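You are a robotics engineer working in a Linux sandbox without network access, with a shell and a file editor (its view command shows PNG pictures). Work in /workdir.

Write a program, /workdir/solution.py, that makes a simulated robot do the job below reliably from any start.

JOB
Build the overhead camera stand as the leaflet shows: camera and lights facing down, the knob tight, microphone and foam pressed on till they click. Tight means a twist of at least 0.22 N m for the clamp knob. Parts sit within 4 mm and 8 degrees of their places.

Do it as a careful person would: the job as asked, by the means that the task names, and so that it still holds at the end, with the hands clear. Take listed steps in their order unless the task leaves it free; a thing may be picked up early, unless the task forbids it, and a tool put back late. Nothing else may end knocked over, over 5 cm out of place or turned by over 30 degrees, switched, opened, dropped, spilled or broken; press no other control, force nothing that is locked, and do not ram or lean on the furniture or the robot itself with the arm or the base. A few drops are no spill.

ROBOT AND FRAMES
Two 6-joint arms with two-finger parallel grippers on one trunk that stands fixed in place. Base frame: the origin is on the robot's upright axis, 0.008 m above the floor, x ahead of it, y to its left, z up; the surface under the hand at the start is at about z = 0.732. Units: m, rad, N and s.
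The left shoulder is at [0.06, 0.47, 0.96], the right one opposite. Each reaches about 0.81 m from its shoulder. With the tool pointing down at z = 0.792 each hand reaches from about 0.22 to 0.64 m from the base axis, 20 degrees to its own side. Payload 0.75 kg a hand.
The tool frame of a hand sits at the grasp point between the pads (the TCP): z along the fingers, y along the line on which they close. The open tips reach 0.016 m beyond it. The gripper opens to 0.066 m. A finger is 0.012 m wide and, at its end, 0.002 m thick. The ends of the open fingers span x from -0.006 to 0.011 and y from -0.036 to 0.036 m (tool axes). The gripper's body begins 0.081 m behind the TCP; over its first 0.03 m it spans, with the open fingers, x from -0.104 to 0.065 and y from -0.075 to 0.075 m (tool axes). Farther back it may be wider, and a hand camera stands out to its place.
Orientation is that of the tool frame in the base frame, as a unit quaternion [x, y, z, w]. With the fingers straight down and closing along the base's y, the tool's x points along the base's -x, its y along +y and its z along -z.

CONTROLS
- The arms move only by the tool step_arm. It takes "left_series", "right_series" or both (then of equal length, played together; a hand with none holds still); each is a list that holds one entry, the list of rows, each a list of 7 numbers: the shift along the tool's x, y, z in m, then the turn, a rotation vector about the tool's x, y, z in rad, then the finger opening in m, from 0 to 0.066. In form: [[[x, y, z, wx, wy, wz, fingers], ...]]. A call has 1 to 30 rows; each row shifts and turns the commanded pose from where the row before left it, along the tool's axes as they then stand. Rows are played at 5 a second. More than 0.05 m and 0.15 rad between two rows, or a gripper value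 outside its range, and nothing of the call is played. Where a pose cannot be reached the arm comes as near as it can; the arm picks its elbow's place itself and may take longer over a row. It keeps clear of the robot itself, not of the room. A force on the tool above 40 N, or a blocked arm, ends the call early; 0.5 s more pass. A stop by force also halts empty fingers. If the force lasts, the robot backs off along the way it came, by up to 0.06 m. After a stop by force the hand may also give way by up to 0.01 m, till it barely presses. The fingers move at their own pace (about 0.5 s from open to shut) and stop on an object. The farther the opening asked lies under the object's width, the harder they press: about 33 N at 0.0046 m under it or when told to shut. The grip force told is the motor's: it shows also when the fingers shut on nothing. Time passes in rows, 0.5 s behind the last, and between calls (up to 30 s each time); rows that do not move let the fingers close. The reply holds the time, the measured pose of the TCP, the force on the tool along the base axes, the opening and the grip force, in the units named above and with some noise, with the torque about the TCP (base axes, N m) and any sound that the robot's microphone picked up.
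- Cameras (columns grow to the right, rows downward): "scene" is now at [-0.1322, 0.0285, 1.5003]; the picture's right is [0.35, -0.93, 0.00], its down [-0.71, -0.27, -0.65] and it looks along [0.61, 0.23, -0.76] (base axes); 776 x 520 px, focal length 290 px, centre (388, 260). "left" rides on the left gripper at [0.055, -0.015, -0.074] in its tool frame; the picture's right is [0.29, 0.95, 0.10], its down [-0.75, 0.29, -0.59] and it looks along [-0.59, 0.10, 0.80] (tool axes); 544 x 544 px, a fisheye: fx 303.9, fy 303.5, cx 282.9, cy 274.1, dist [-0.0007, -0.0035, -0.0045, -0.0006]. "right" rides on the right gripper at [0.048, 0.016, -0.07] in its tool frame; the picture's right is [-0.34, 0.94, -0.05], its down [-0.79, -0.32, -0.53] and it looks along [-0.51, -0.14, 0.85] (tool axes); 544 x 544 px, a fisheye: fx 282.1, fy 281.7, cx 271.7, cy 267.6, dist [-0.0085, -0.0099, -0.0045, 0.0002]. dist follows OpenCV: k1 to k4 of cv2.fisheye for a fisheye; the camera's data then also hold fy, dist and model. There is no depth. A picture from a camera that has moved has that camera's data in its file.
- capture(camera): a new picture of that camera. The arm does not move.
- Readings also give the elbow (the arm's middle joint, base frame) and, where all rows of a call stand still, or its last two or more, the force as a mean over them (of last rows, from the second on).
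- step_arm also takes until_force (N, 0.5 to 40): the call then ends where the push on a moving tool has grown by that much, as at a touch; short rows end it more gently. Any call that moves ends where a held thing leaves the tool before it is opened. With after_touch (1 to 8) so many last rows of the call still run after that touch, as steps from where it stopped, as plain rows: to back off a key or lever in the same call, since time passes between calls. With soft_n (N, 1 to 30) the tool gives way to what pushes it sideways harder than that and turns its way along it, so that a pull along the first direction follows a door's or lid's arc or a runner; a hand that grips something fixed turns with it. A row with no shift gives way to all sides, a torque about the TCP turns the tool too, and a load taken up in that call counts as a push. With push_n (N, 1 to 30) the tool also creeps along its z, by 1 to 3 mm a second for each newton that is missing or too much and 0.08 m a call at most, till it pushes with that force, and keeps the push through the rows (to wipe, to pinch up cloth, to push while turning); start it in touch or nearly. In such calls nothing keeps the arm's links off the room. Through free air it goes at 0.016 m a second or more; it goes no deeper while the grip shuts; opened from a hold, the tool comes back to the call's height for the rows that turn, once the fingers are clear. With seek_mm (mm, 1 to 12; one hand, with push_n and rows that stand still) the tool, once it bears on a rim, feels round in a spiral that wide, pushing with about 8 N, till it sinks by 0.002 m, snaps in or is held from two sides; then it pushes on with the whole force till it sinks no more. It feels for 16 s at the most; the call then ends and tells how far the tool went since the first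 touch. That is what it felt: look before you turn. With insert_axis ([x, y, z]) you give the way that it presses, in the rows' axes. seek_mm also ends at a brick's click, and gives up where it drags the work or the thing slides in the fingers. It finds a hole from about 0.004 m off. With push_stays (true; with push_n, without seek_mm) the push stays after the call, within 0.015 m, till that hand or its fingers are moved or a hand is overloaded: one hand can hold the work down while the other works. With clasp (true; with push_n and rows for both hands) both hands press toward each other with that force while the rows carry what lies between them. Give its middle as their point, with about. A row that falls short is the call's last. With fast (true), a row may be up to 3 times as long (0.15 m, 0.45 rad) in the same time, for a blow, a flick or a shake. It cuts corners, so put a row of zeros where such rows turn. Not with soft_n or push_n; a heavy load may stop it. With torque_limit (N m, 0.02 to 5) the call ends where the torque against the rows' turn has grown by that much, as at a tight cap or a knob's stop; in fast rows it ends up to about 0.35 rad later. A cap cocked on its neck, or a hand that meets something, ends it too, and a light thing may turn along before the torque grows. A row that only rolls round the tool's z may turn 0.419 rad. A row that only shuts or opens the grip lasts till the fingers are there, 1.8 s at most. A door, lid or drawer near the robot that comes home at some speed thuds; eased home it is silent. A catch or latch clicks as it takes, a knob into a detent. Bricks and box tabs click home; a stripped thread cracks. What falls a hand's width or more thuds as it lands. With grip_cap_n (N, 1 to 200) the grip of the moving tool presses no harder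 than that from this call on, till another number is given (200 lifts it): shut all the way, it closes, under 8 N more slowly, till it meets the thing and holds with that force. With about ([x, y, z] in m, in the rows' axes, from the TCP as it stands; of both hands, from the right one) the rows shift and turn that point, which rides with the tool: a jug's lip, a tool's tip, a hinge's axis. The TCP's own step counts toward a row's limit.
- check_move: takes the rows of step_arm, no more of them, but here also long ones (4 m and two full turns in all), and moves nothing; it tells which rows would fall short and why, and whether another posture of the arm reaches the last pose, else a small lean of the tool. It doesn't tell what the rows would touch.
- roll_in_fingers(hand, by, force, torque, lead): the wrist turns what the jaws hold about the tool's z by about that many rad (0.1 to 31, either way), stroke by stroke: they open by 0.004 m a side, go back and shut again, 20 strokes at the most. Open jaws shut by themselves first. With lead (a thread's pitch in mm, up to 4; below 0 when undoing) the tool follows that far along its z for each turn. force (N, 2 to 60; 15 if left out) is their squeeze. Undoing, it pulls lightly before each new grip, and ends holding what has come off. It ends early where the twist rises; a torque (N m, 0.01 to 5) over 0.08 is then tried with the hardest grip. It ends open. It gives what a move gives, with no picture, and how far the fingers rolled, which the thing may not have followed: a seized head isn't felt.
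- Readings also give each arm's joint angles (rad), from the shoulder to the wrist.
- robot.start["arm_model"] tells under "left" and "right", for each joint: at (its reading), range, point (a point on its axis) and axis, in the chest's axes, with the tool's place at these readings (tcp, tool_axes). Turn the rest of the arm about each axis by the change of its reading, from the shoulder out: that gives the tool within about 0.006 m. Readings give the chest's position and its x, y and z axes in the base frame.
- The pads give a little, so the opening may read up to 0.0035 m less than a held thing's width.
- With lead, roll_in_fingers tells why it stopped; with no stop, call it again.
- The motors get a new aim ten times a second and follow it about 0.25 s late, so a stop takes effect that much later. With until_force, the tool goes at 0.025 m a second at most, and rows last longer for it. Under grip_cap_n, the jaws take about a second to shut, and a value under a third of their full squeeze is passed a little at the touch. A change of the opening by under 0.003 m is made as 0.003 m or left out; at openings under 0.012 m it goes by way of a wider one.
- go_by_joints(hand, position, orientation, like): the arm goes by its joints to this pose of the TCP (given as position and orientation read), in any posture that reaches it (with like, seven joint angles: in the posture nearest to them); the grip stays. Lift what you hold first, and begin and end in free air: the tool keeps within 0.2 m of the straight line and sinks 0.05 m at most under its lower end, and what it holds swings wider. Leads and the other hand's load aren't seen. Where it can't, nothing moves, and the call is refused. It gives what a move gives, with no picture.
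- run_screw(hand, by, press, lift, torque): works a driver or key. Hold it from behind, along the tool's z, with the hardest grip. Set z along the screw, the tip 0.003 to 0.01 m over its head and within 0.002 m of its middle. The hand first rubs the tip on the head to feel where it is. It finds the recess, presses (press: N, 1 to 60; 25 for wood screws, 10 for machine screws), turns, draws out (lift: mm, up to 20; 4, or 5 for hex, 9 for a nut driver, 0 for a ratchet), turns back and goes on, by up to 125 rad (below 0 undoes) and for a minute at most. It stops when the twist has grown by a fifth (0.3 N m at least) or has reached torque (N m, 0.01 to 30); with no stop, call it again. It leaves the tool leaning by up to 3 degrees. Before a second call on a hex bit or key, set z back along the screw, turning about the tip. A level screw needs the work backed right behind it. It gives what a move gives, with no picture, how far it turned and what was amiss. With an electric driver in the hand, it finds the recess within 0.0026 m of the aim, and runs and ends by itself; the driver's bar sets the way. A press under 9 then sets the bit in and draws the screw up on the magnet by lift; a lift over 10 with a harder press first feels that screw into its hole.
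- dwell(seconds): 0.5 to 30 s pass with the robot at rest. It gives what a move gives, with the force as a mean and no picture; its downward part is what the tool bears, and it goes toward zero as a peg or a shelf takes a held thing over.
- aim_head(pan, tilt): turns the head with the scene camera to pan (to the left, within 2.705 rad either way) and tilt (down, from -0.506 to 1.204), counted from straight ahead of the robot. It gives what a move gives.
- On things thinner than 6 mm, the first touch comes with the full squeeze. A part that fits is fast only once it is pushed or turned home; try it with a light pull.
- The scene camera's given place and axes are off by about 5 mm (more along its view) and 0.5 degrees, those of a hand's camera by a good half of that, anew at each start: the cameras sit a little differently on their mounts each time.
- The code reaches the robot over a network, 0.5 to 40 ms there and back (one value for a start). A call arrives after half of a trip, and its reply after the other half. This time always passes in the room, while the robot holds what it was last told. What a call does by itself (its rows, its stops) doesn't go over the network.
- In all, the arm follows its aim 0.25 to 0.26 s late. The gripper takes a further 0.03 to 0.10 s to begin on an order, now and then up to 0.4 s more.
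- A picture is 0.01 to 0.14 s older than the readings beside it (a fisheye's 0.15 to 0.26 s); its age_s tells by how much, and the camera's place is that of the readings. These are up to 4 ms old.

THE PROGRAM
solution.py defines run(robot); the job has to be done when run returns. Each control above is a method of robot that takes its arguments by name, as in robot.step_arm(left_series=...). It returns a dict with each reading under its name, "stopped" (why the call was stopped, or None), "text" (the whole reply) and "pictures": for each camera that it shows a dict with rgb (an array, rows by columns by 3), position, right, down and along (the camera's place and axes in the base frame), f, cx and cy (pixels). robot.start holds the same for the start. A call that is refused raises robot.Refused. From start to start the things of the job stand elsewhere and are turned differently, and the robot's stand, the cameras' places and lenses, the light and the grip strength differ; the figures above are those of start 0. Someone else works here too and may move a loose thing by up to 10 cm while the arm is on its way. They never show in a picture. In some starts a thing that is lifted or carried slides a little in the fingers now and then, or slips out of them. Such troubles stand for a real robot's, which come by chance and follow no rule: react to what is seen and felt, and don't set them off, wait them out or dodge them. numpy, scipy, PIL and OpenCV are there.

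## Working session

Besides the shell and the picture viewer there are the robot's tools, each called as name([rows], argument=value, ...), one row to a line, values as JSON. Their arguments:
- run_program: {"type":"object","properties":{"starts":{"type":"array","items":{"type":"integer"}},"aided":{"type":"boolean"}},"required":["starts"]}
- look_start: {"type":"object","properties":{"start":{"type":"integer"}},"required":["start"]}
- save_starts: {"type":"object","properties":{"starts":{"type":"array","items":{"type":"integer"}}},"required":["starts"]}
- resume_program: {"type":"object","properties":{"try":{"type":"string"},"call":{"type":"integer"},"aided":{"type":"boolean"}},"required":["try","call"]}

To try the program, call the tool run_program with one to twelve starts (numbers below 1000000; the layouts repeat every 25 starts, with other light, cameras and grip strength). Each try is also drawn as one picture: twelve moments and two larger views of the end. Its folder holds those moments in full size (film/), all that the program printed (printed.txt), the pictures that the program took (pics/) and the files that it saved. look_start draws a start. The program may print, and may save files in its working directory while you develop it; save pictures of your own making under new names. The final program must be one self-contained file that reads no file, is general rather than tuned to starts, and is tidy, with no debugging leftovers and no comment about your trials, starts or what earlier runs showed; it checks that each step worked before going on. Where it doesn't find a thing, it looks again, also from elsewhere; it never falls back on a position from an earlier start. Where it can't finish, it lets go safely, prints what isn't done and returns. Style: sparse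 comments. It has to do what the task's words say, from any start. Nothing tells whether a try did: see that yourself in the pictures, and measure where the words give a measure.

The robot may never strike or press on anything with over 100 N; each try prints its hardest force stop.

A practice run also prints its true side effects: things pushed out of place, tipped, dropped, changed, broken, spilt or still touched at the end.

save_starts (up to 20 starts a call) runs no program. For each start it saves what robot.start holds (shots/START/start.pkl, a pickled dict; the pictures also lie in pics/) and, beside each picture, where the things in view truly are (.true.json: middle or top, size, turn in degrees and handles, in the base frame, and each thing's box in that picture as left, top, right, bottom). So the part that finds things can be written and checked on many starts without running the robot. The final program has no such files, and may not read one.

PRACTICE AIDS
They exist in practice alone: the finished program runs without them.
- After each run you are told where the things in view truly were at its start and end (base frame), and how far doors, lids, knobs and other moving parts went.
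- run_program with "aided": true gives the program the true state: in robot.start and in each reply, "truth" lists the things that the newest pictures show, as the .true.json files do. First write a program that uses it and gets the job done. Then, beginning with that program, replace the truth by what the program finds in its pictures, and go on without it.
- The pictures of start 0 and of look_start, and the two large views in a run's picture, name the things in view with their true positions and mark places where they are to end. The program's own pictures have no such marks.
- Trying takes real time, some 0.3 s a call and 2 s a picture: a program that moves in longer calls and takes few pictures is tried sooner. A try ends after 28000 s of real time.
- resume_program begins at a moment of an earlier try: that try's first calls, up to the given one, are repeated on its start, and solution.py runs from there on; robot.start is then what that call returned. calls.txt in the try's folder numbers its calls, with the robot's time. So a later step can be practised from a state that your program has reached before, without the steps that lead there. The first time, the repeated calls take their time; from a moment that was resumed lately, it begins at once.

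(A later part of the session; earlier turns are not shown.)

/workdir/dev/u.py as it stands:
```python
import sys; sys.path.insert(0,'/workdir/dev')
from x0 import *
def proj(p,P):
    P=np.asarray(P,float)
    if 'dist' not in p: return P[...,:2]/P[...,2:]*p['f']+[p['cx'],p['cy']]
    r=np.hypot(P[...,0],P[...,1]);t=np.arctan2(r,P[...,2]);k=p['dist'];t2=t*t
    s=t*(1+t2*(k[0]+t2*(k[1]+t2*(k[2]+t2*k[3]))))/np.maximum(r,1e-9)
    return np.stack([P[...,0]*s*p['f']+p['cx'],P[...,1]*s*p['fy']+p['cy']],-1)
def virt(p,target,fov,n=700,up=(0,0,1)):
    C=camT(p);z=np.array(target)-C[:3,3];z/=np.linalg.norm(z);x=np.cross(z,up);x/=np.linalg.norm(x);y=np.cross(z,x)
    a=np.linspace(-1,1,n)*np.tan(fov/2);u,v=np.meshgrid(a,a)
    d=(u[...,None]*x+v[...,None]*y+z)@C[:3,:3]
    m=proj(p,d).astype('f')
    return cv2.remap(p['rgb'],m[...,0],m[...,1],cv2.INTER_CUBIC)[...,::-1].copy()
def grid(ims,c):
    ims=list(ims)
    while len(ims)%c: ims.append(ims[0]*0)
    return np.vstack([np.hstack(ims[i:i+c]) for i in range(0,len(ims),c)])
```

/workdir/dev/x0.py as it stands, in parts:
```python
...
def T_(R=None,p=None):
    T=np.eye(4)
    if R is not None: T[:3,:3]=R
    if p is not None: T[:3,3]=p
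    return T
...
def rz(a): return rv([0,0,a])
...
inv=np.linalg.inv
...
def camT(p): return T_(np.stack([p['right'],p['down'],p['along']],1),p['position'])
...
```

View /workdir/tmp/a.png

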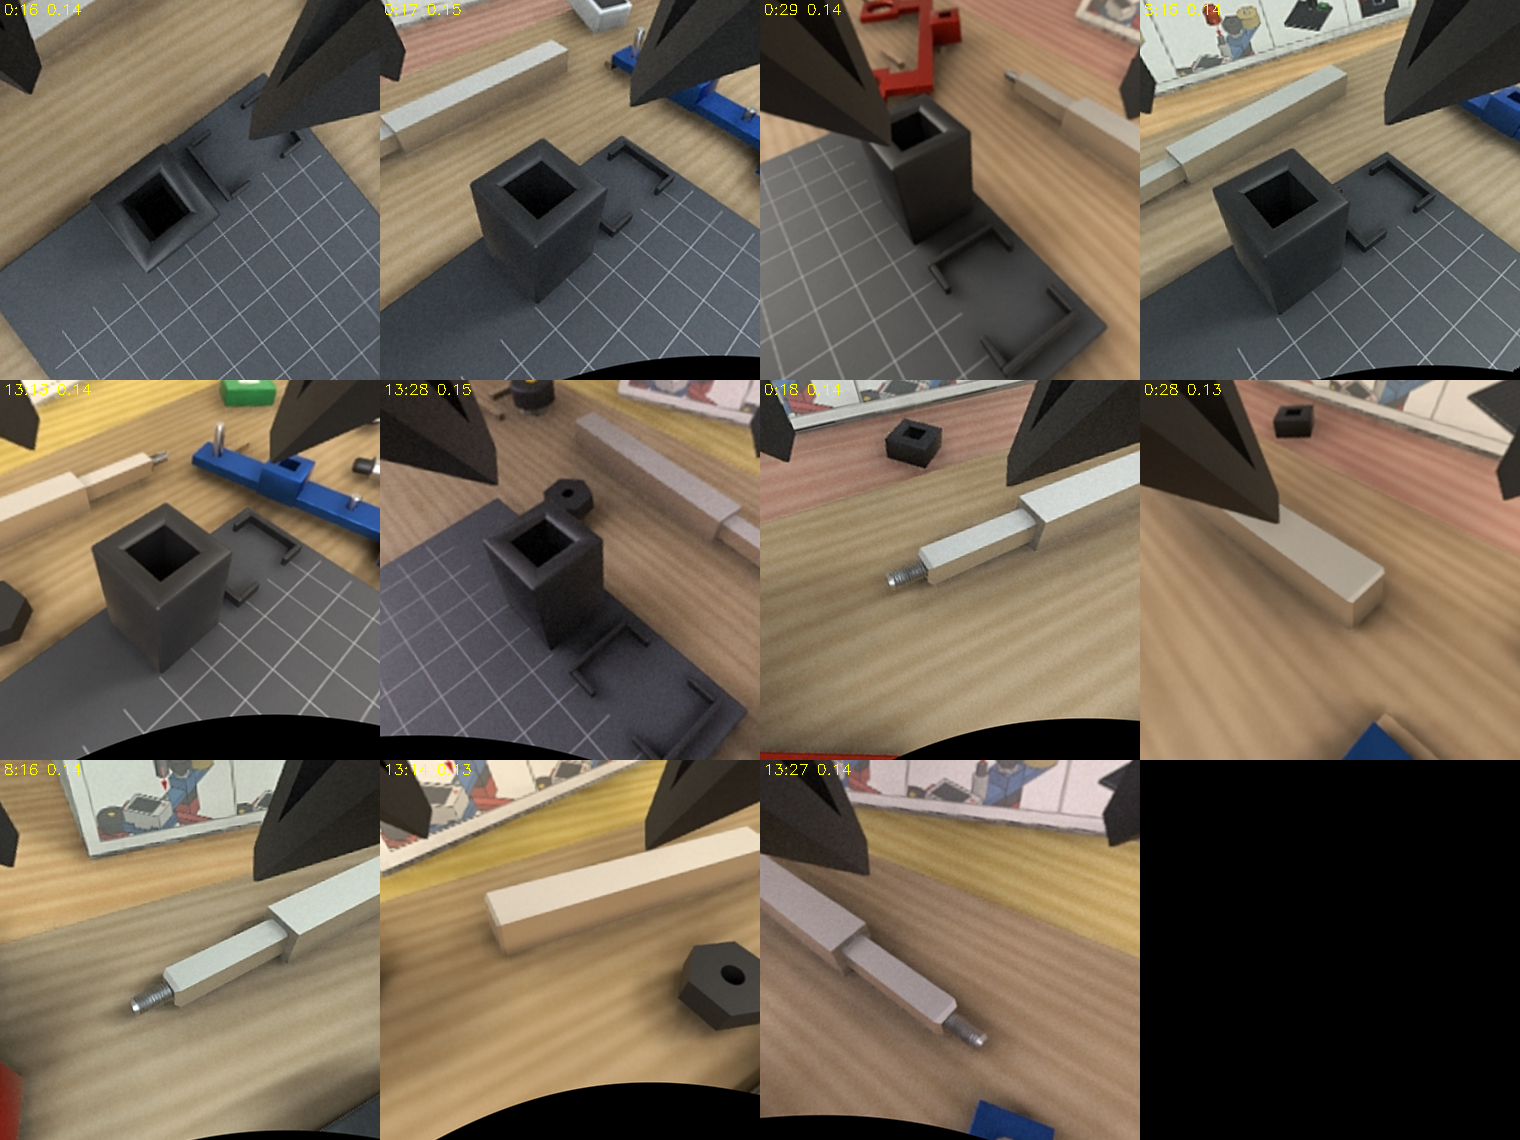

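View /workdir/tmp/b.png

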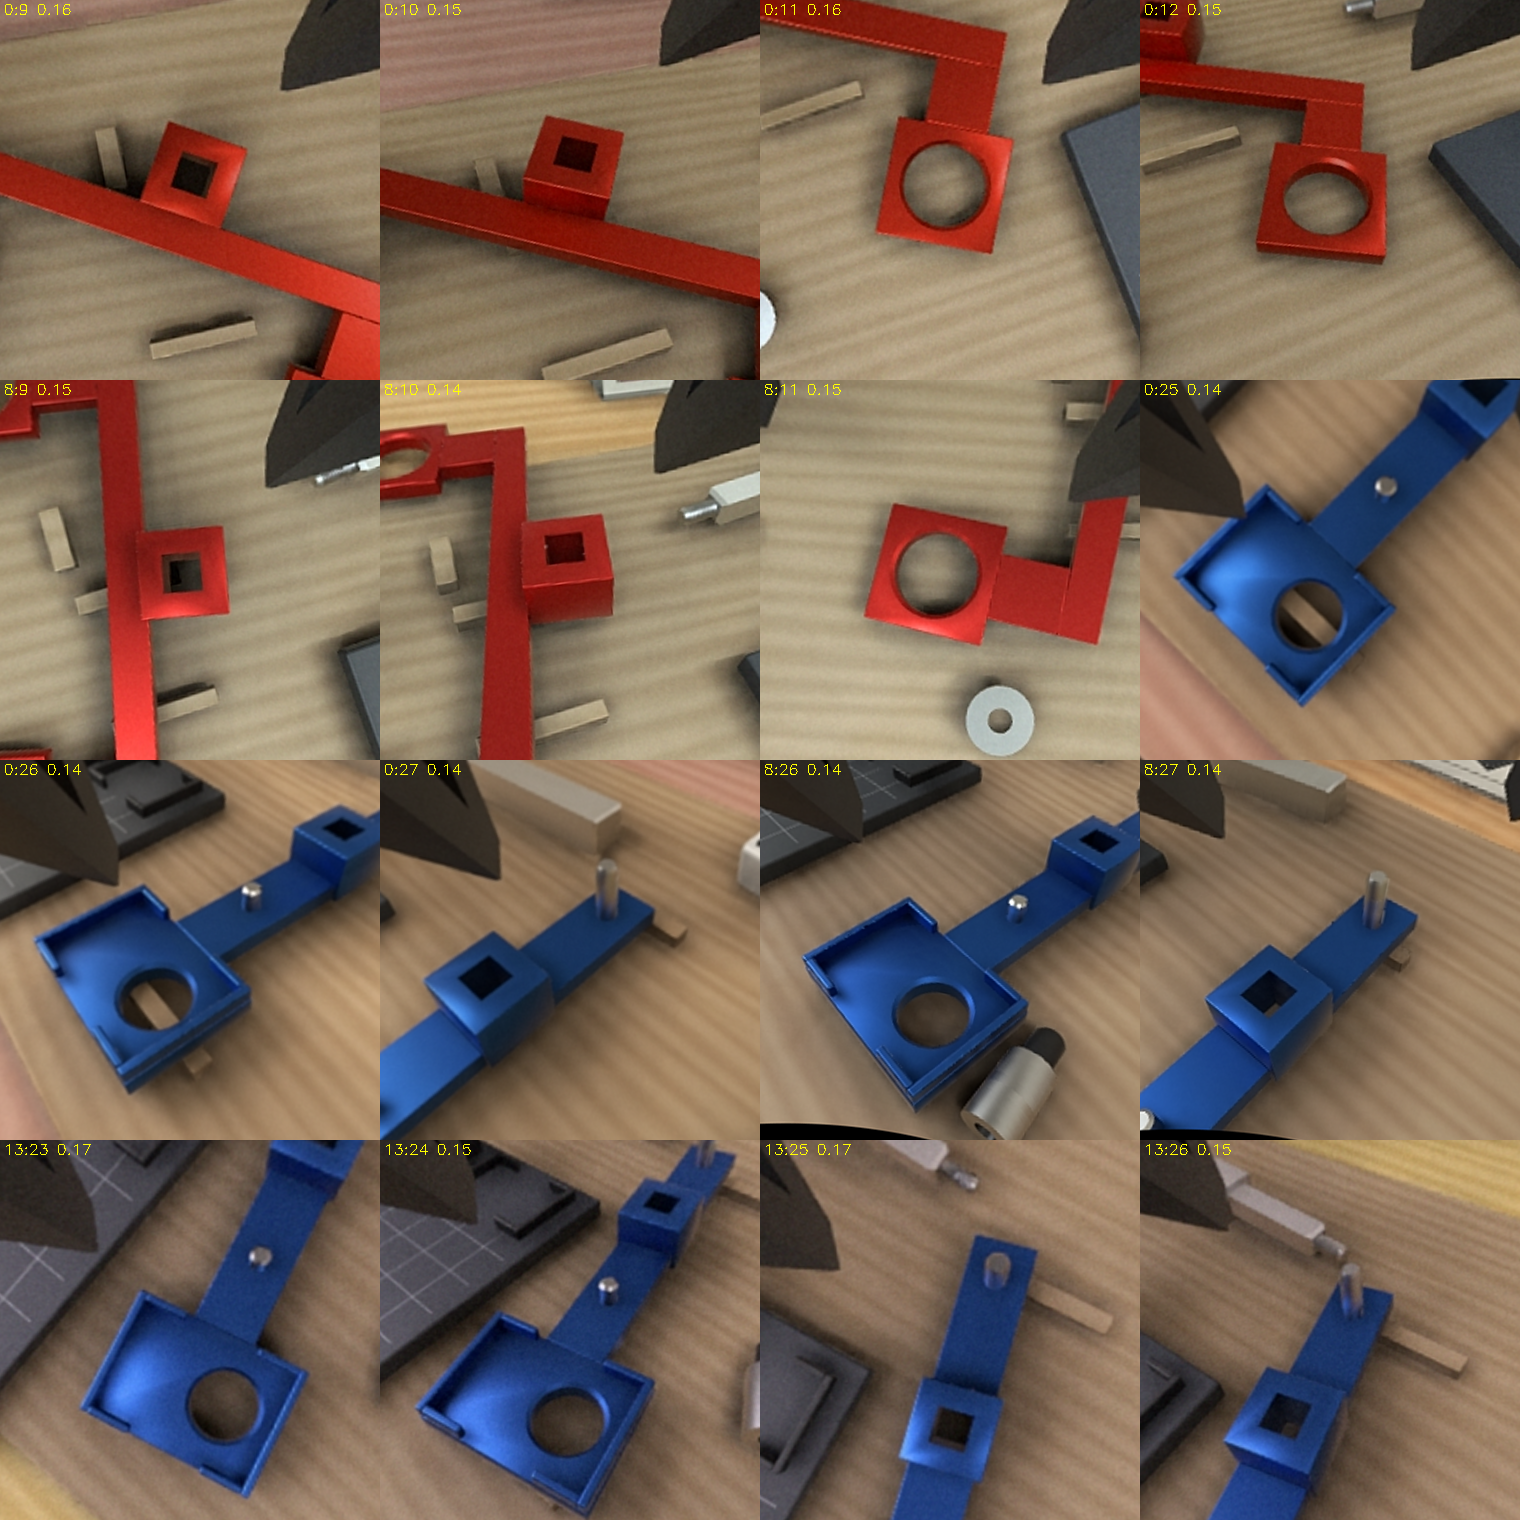

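View /workdir/tmp/c.png

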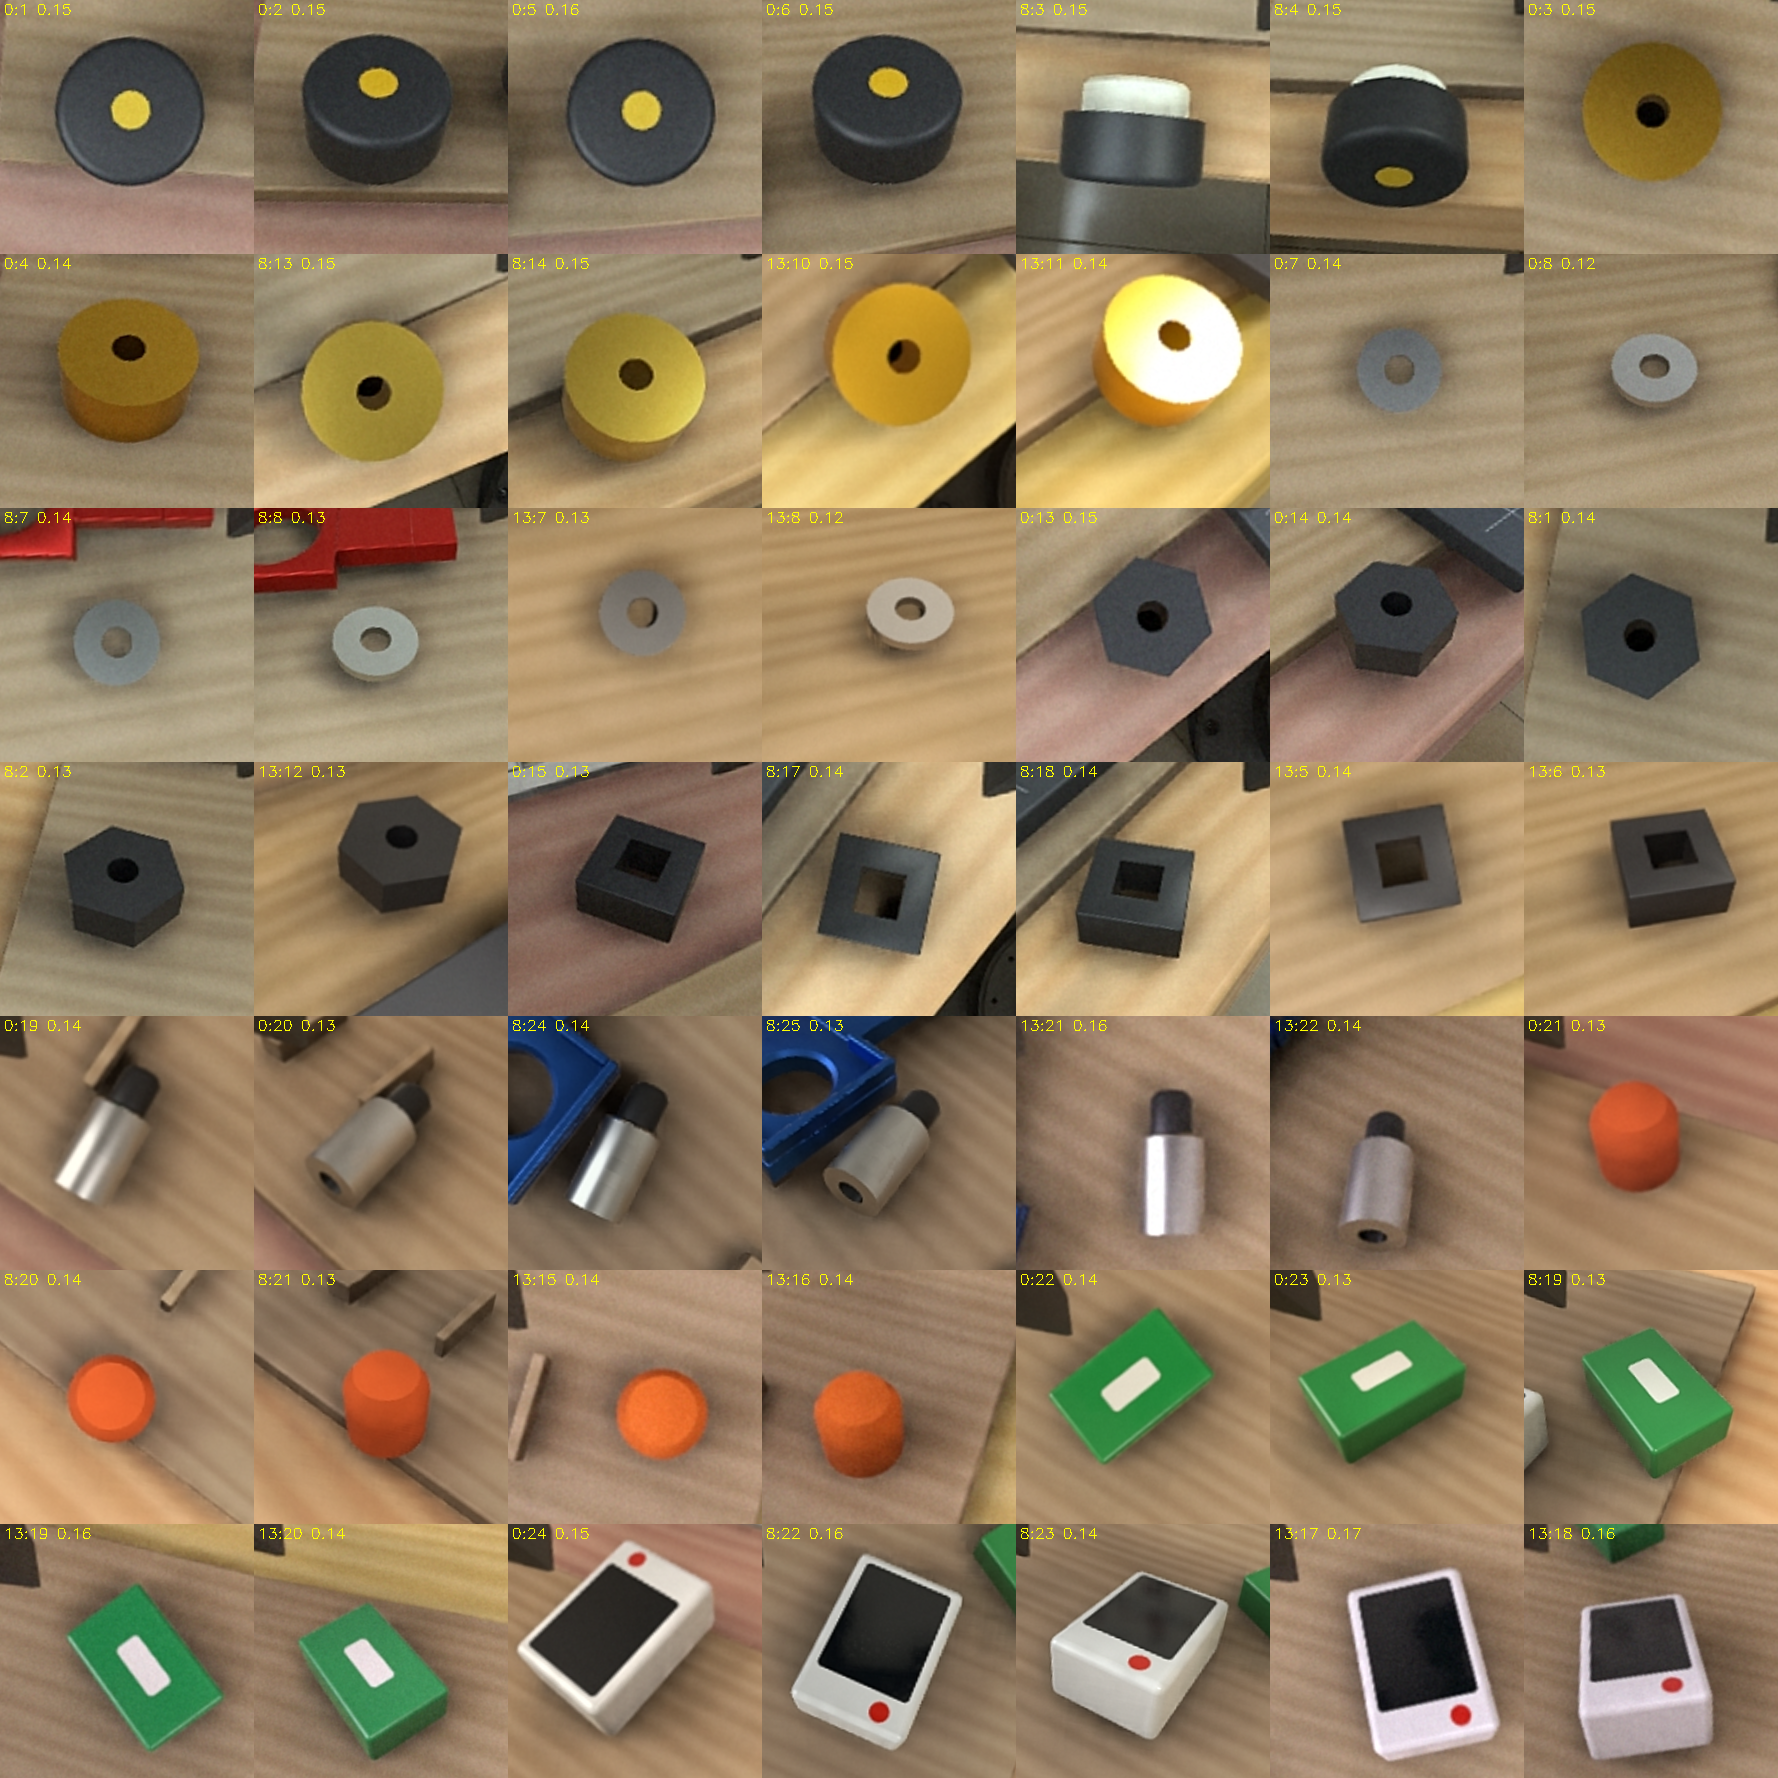

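```bash
cd /workdir; cat >> dev/u.py <<'E'
def ortho(p,T,z,ext,k=4,s=1):
    xs=np.arange(ext[0],ext[1],1/k);ys=np.arange(ext[3],ext[2],-1/k)
    u,v=np.meshgrid(xs,ys);M=inv(camT(p))@T
    P=np.stack([u,v,0*u+z],-1)*s/1000@M[:3,:3].T+M[:3,3]
    m=proj(p,P).astype('f');im=cv2.remap(p['rgb'],m[...,0],m[...,1],cv2.INTER_CUBIC)[...,::-1].copy()
    im=(255*(im/255.)**0.7).astype('u1')
    for x in range(-200,200,10):
        if ext[0]<x<ext[1]: c=int((x-ext[0])*k);cv2.line(im,(c,0),(c,8),(0,255,255));(x%20==0) and cv2.putText(im,str(x),(c-10,20),0,.4,(0,255,255))
        if ext[2]<x<ext[3]: c=int((ext[3]-x)*k);cv2.line(im,(0,c),(8,c),(0,255,255));(x%20==0) and cv2.putText(im,str(x),(10,c+4),0,.4,(0,255,255))
    return im
E
python3 - <<'E'
import sys; sys.path.insert(0,'/workdir/dev')
from u import *
def get(st,i,name,z,ext,s):
    L,_=pickle.load(open(f'/workdir/runs/006_start{st}/log.pkl','rb'))
    l=L[i];t=[t for t in l[2]['truth'] if t['name']==name][0]
    T=T_(rz(np.radians(t['yaw'])),np.array(t['centre'])-[0,0,t['size'][2]/2])
    return ortho(l[2]['pictures'][l[1]],T,z,ext,3,s)
e=(-110,110,-110,110)
cv2.imwrite('tmp/a.png',grid([get(0,16,'stand base',8,e,.976),get(0,25,'boom',8,e,.976),get(0,9,'lamp yoke',8,e,.976),get(13,25,'boom',8,e,.991)],2))
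E
```

```text
(no output)
```

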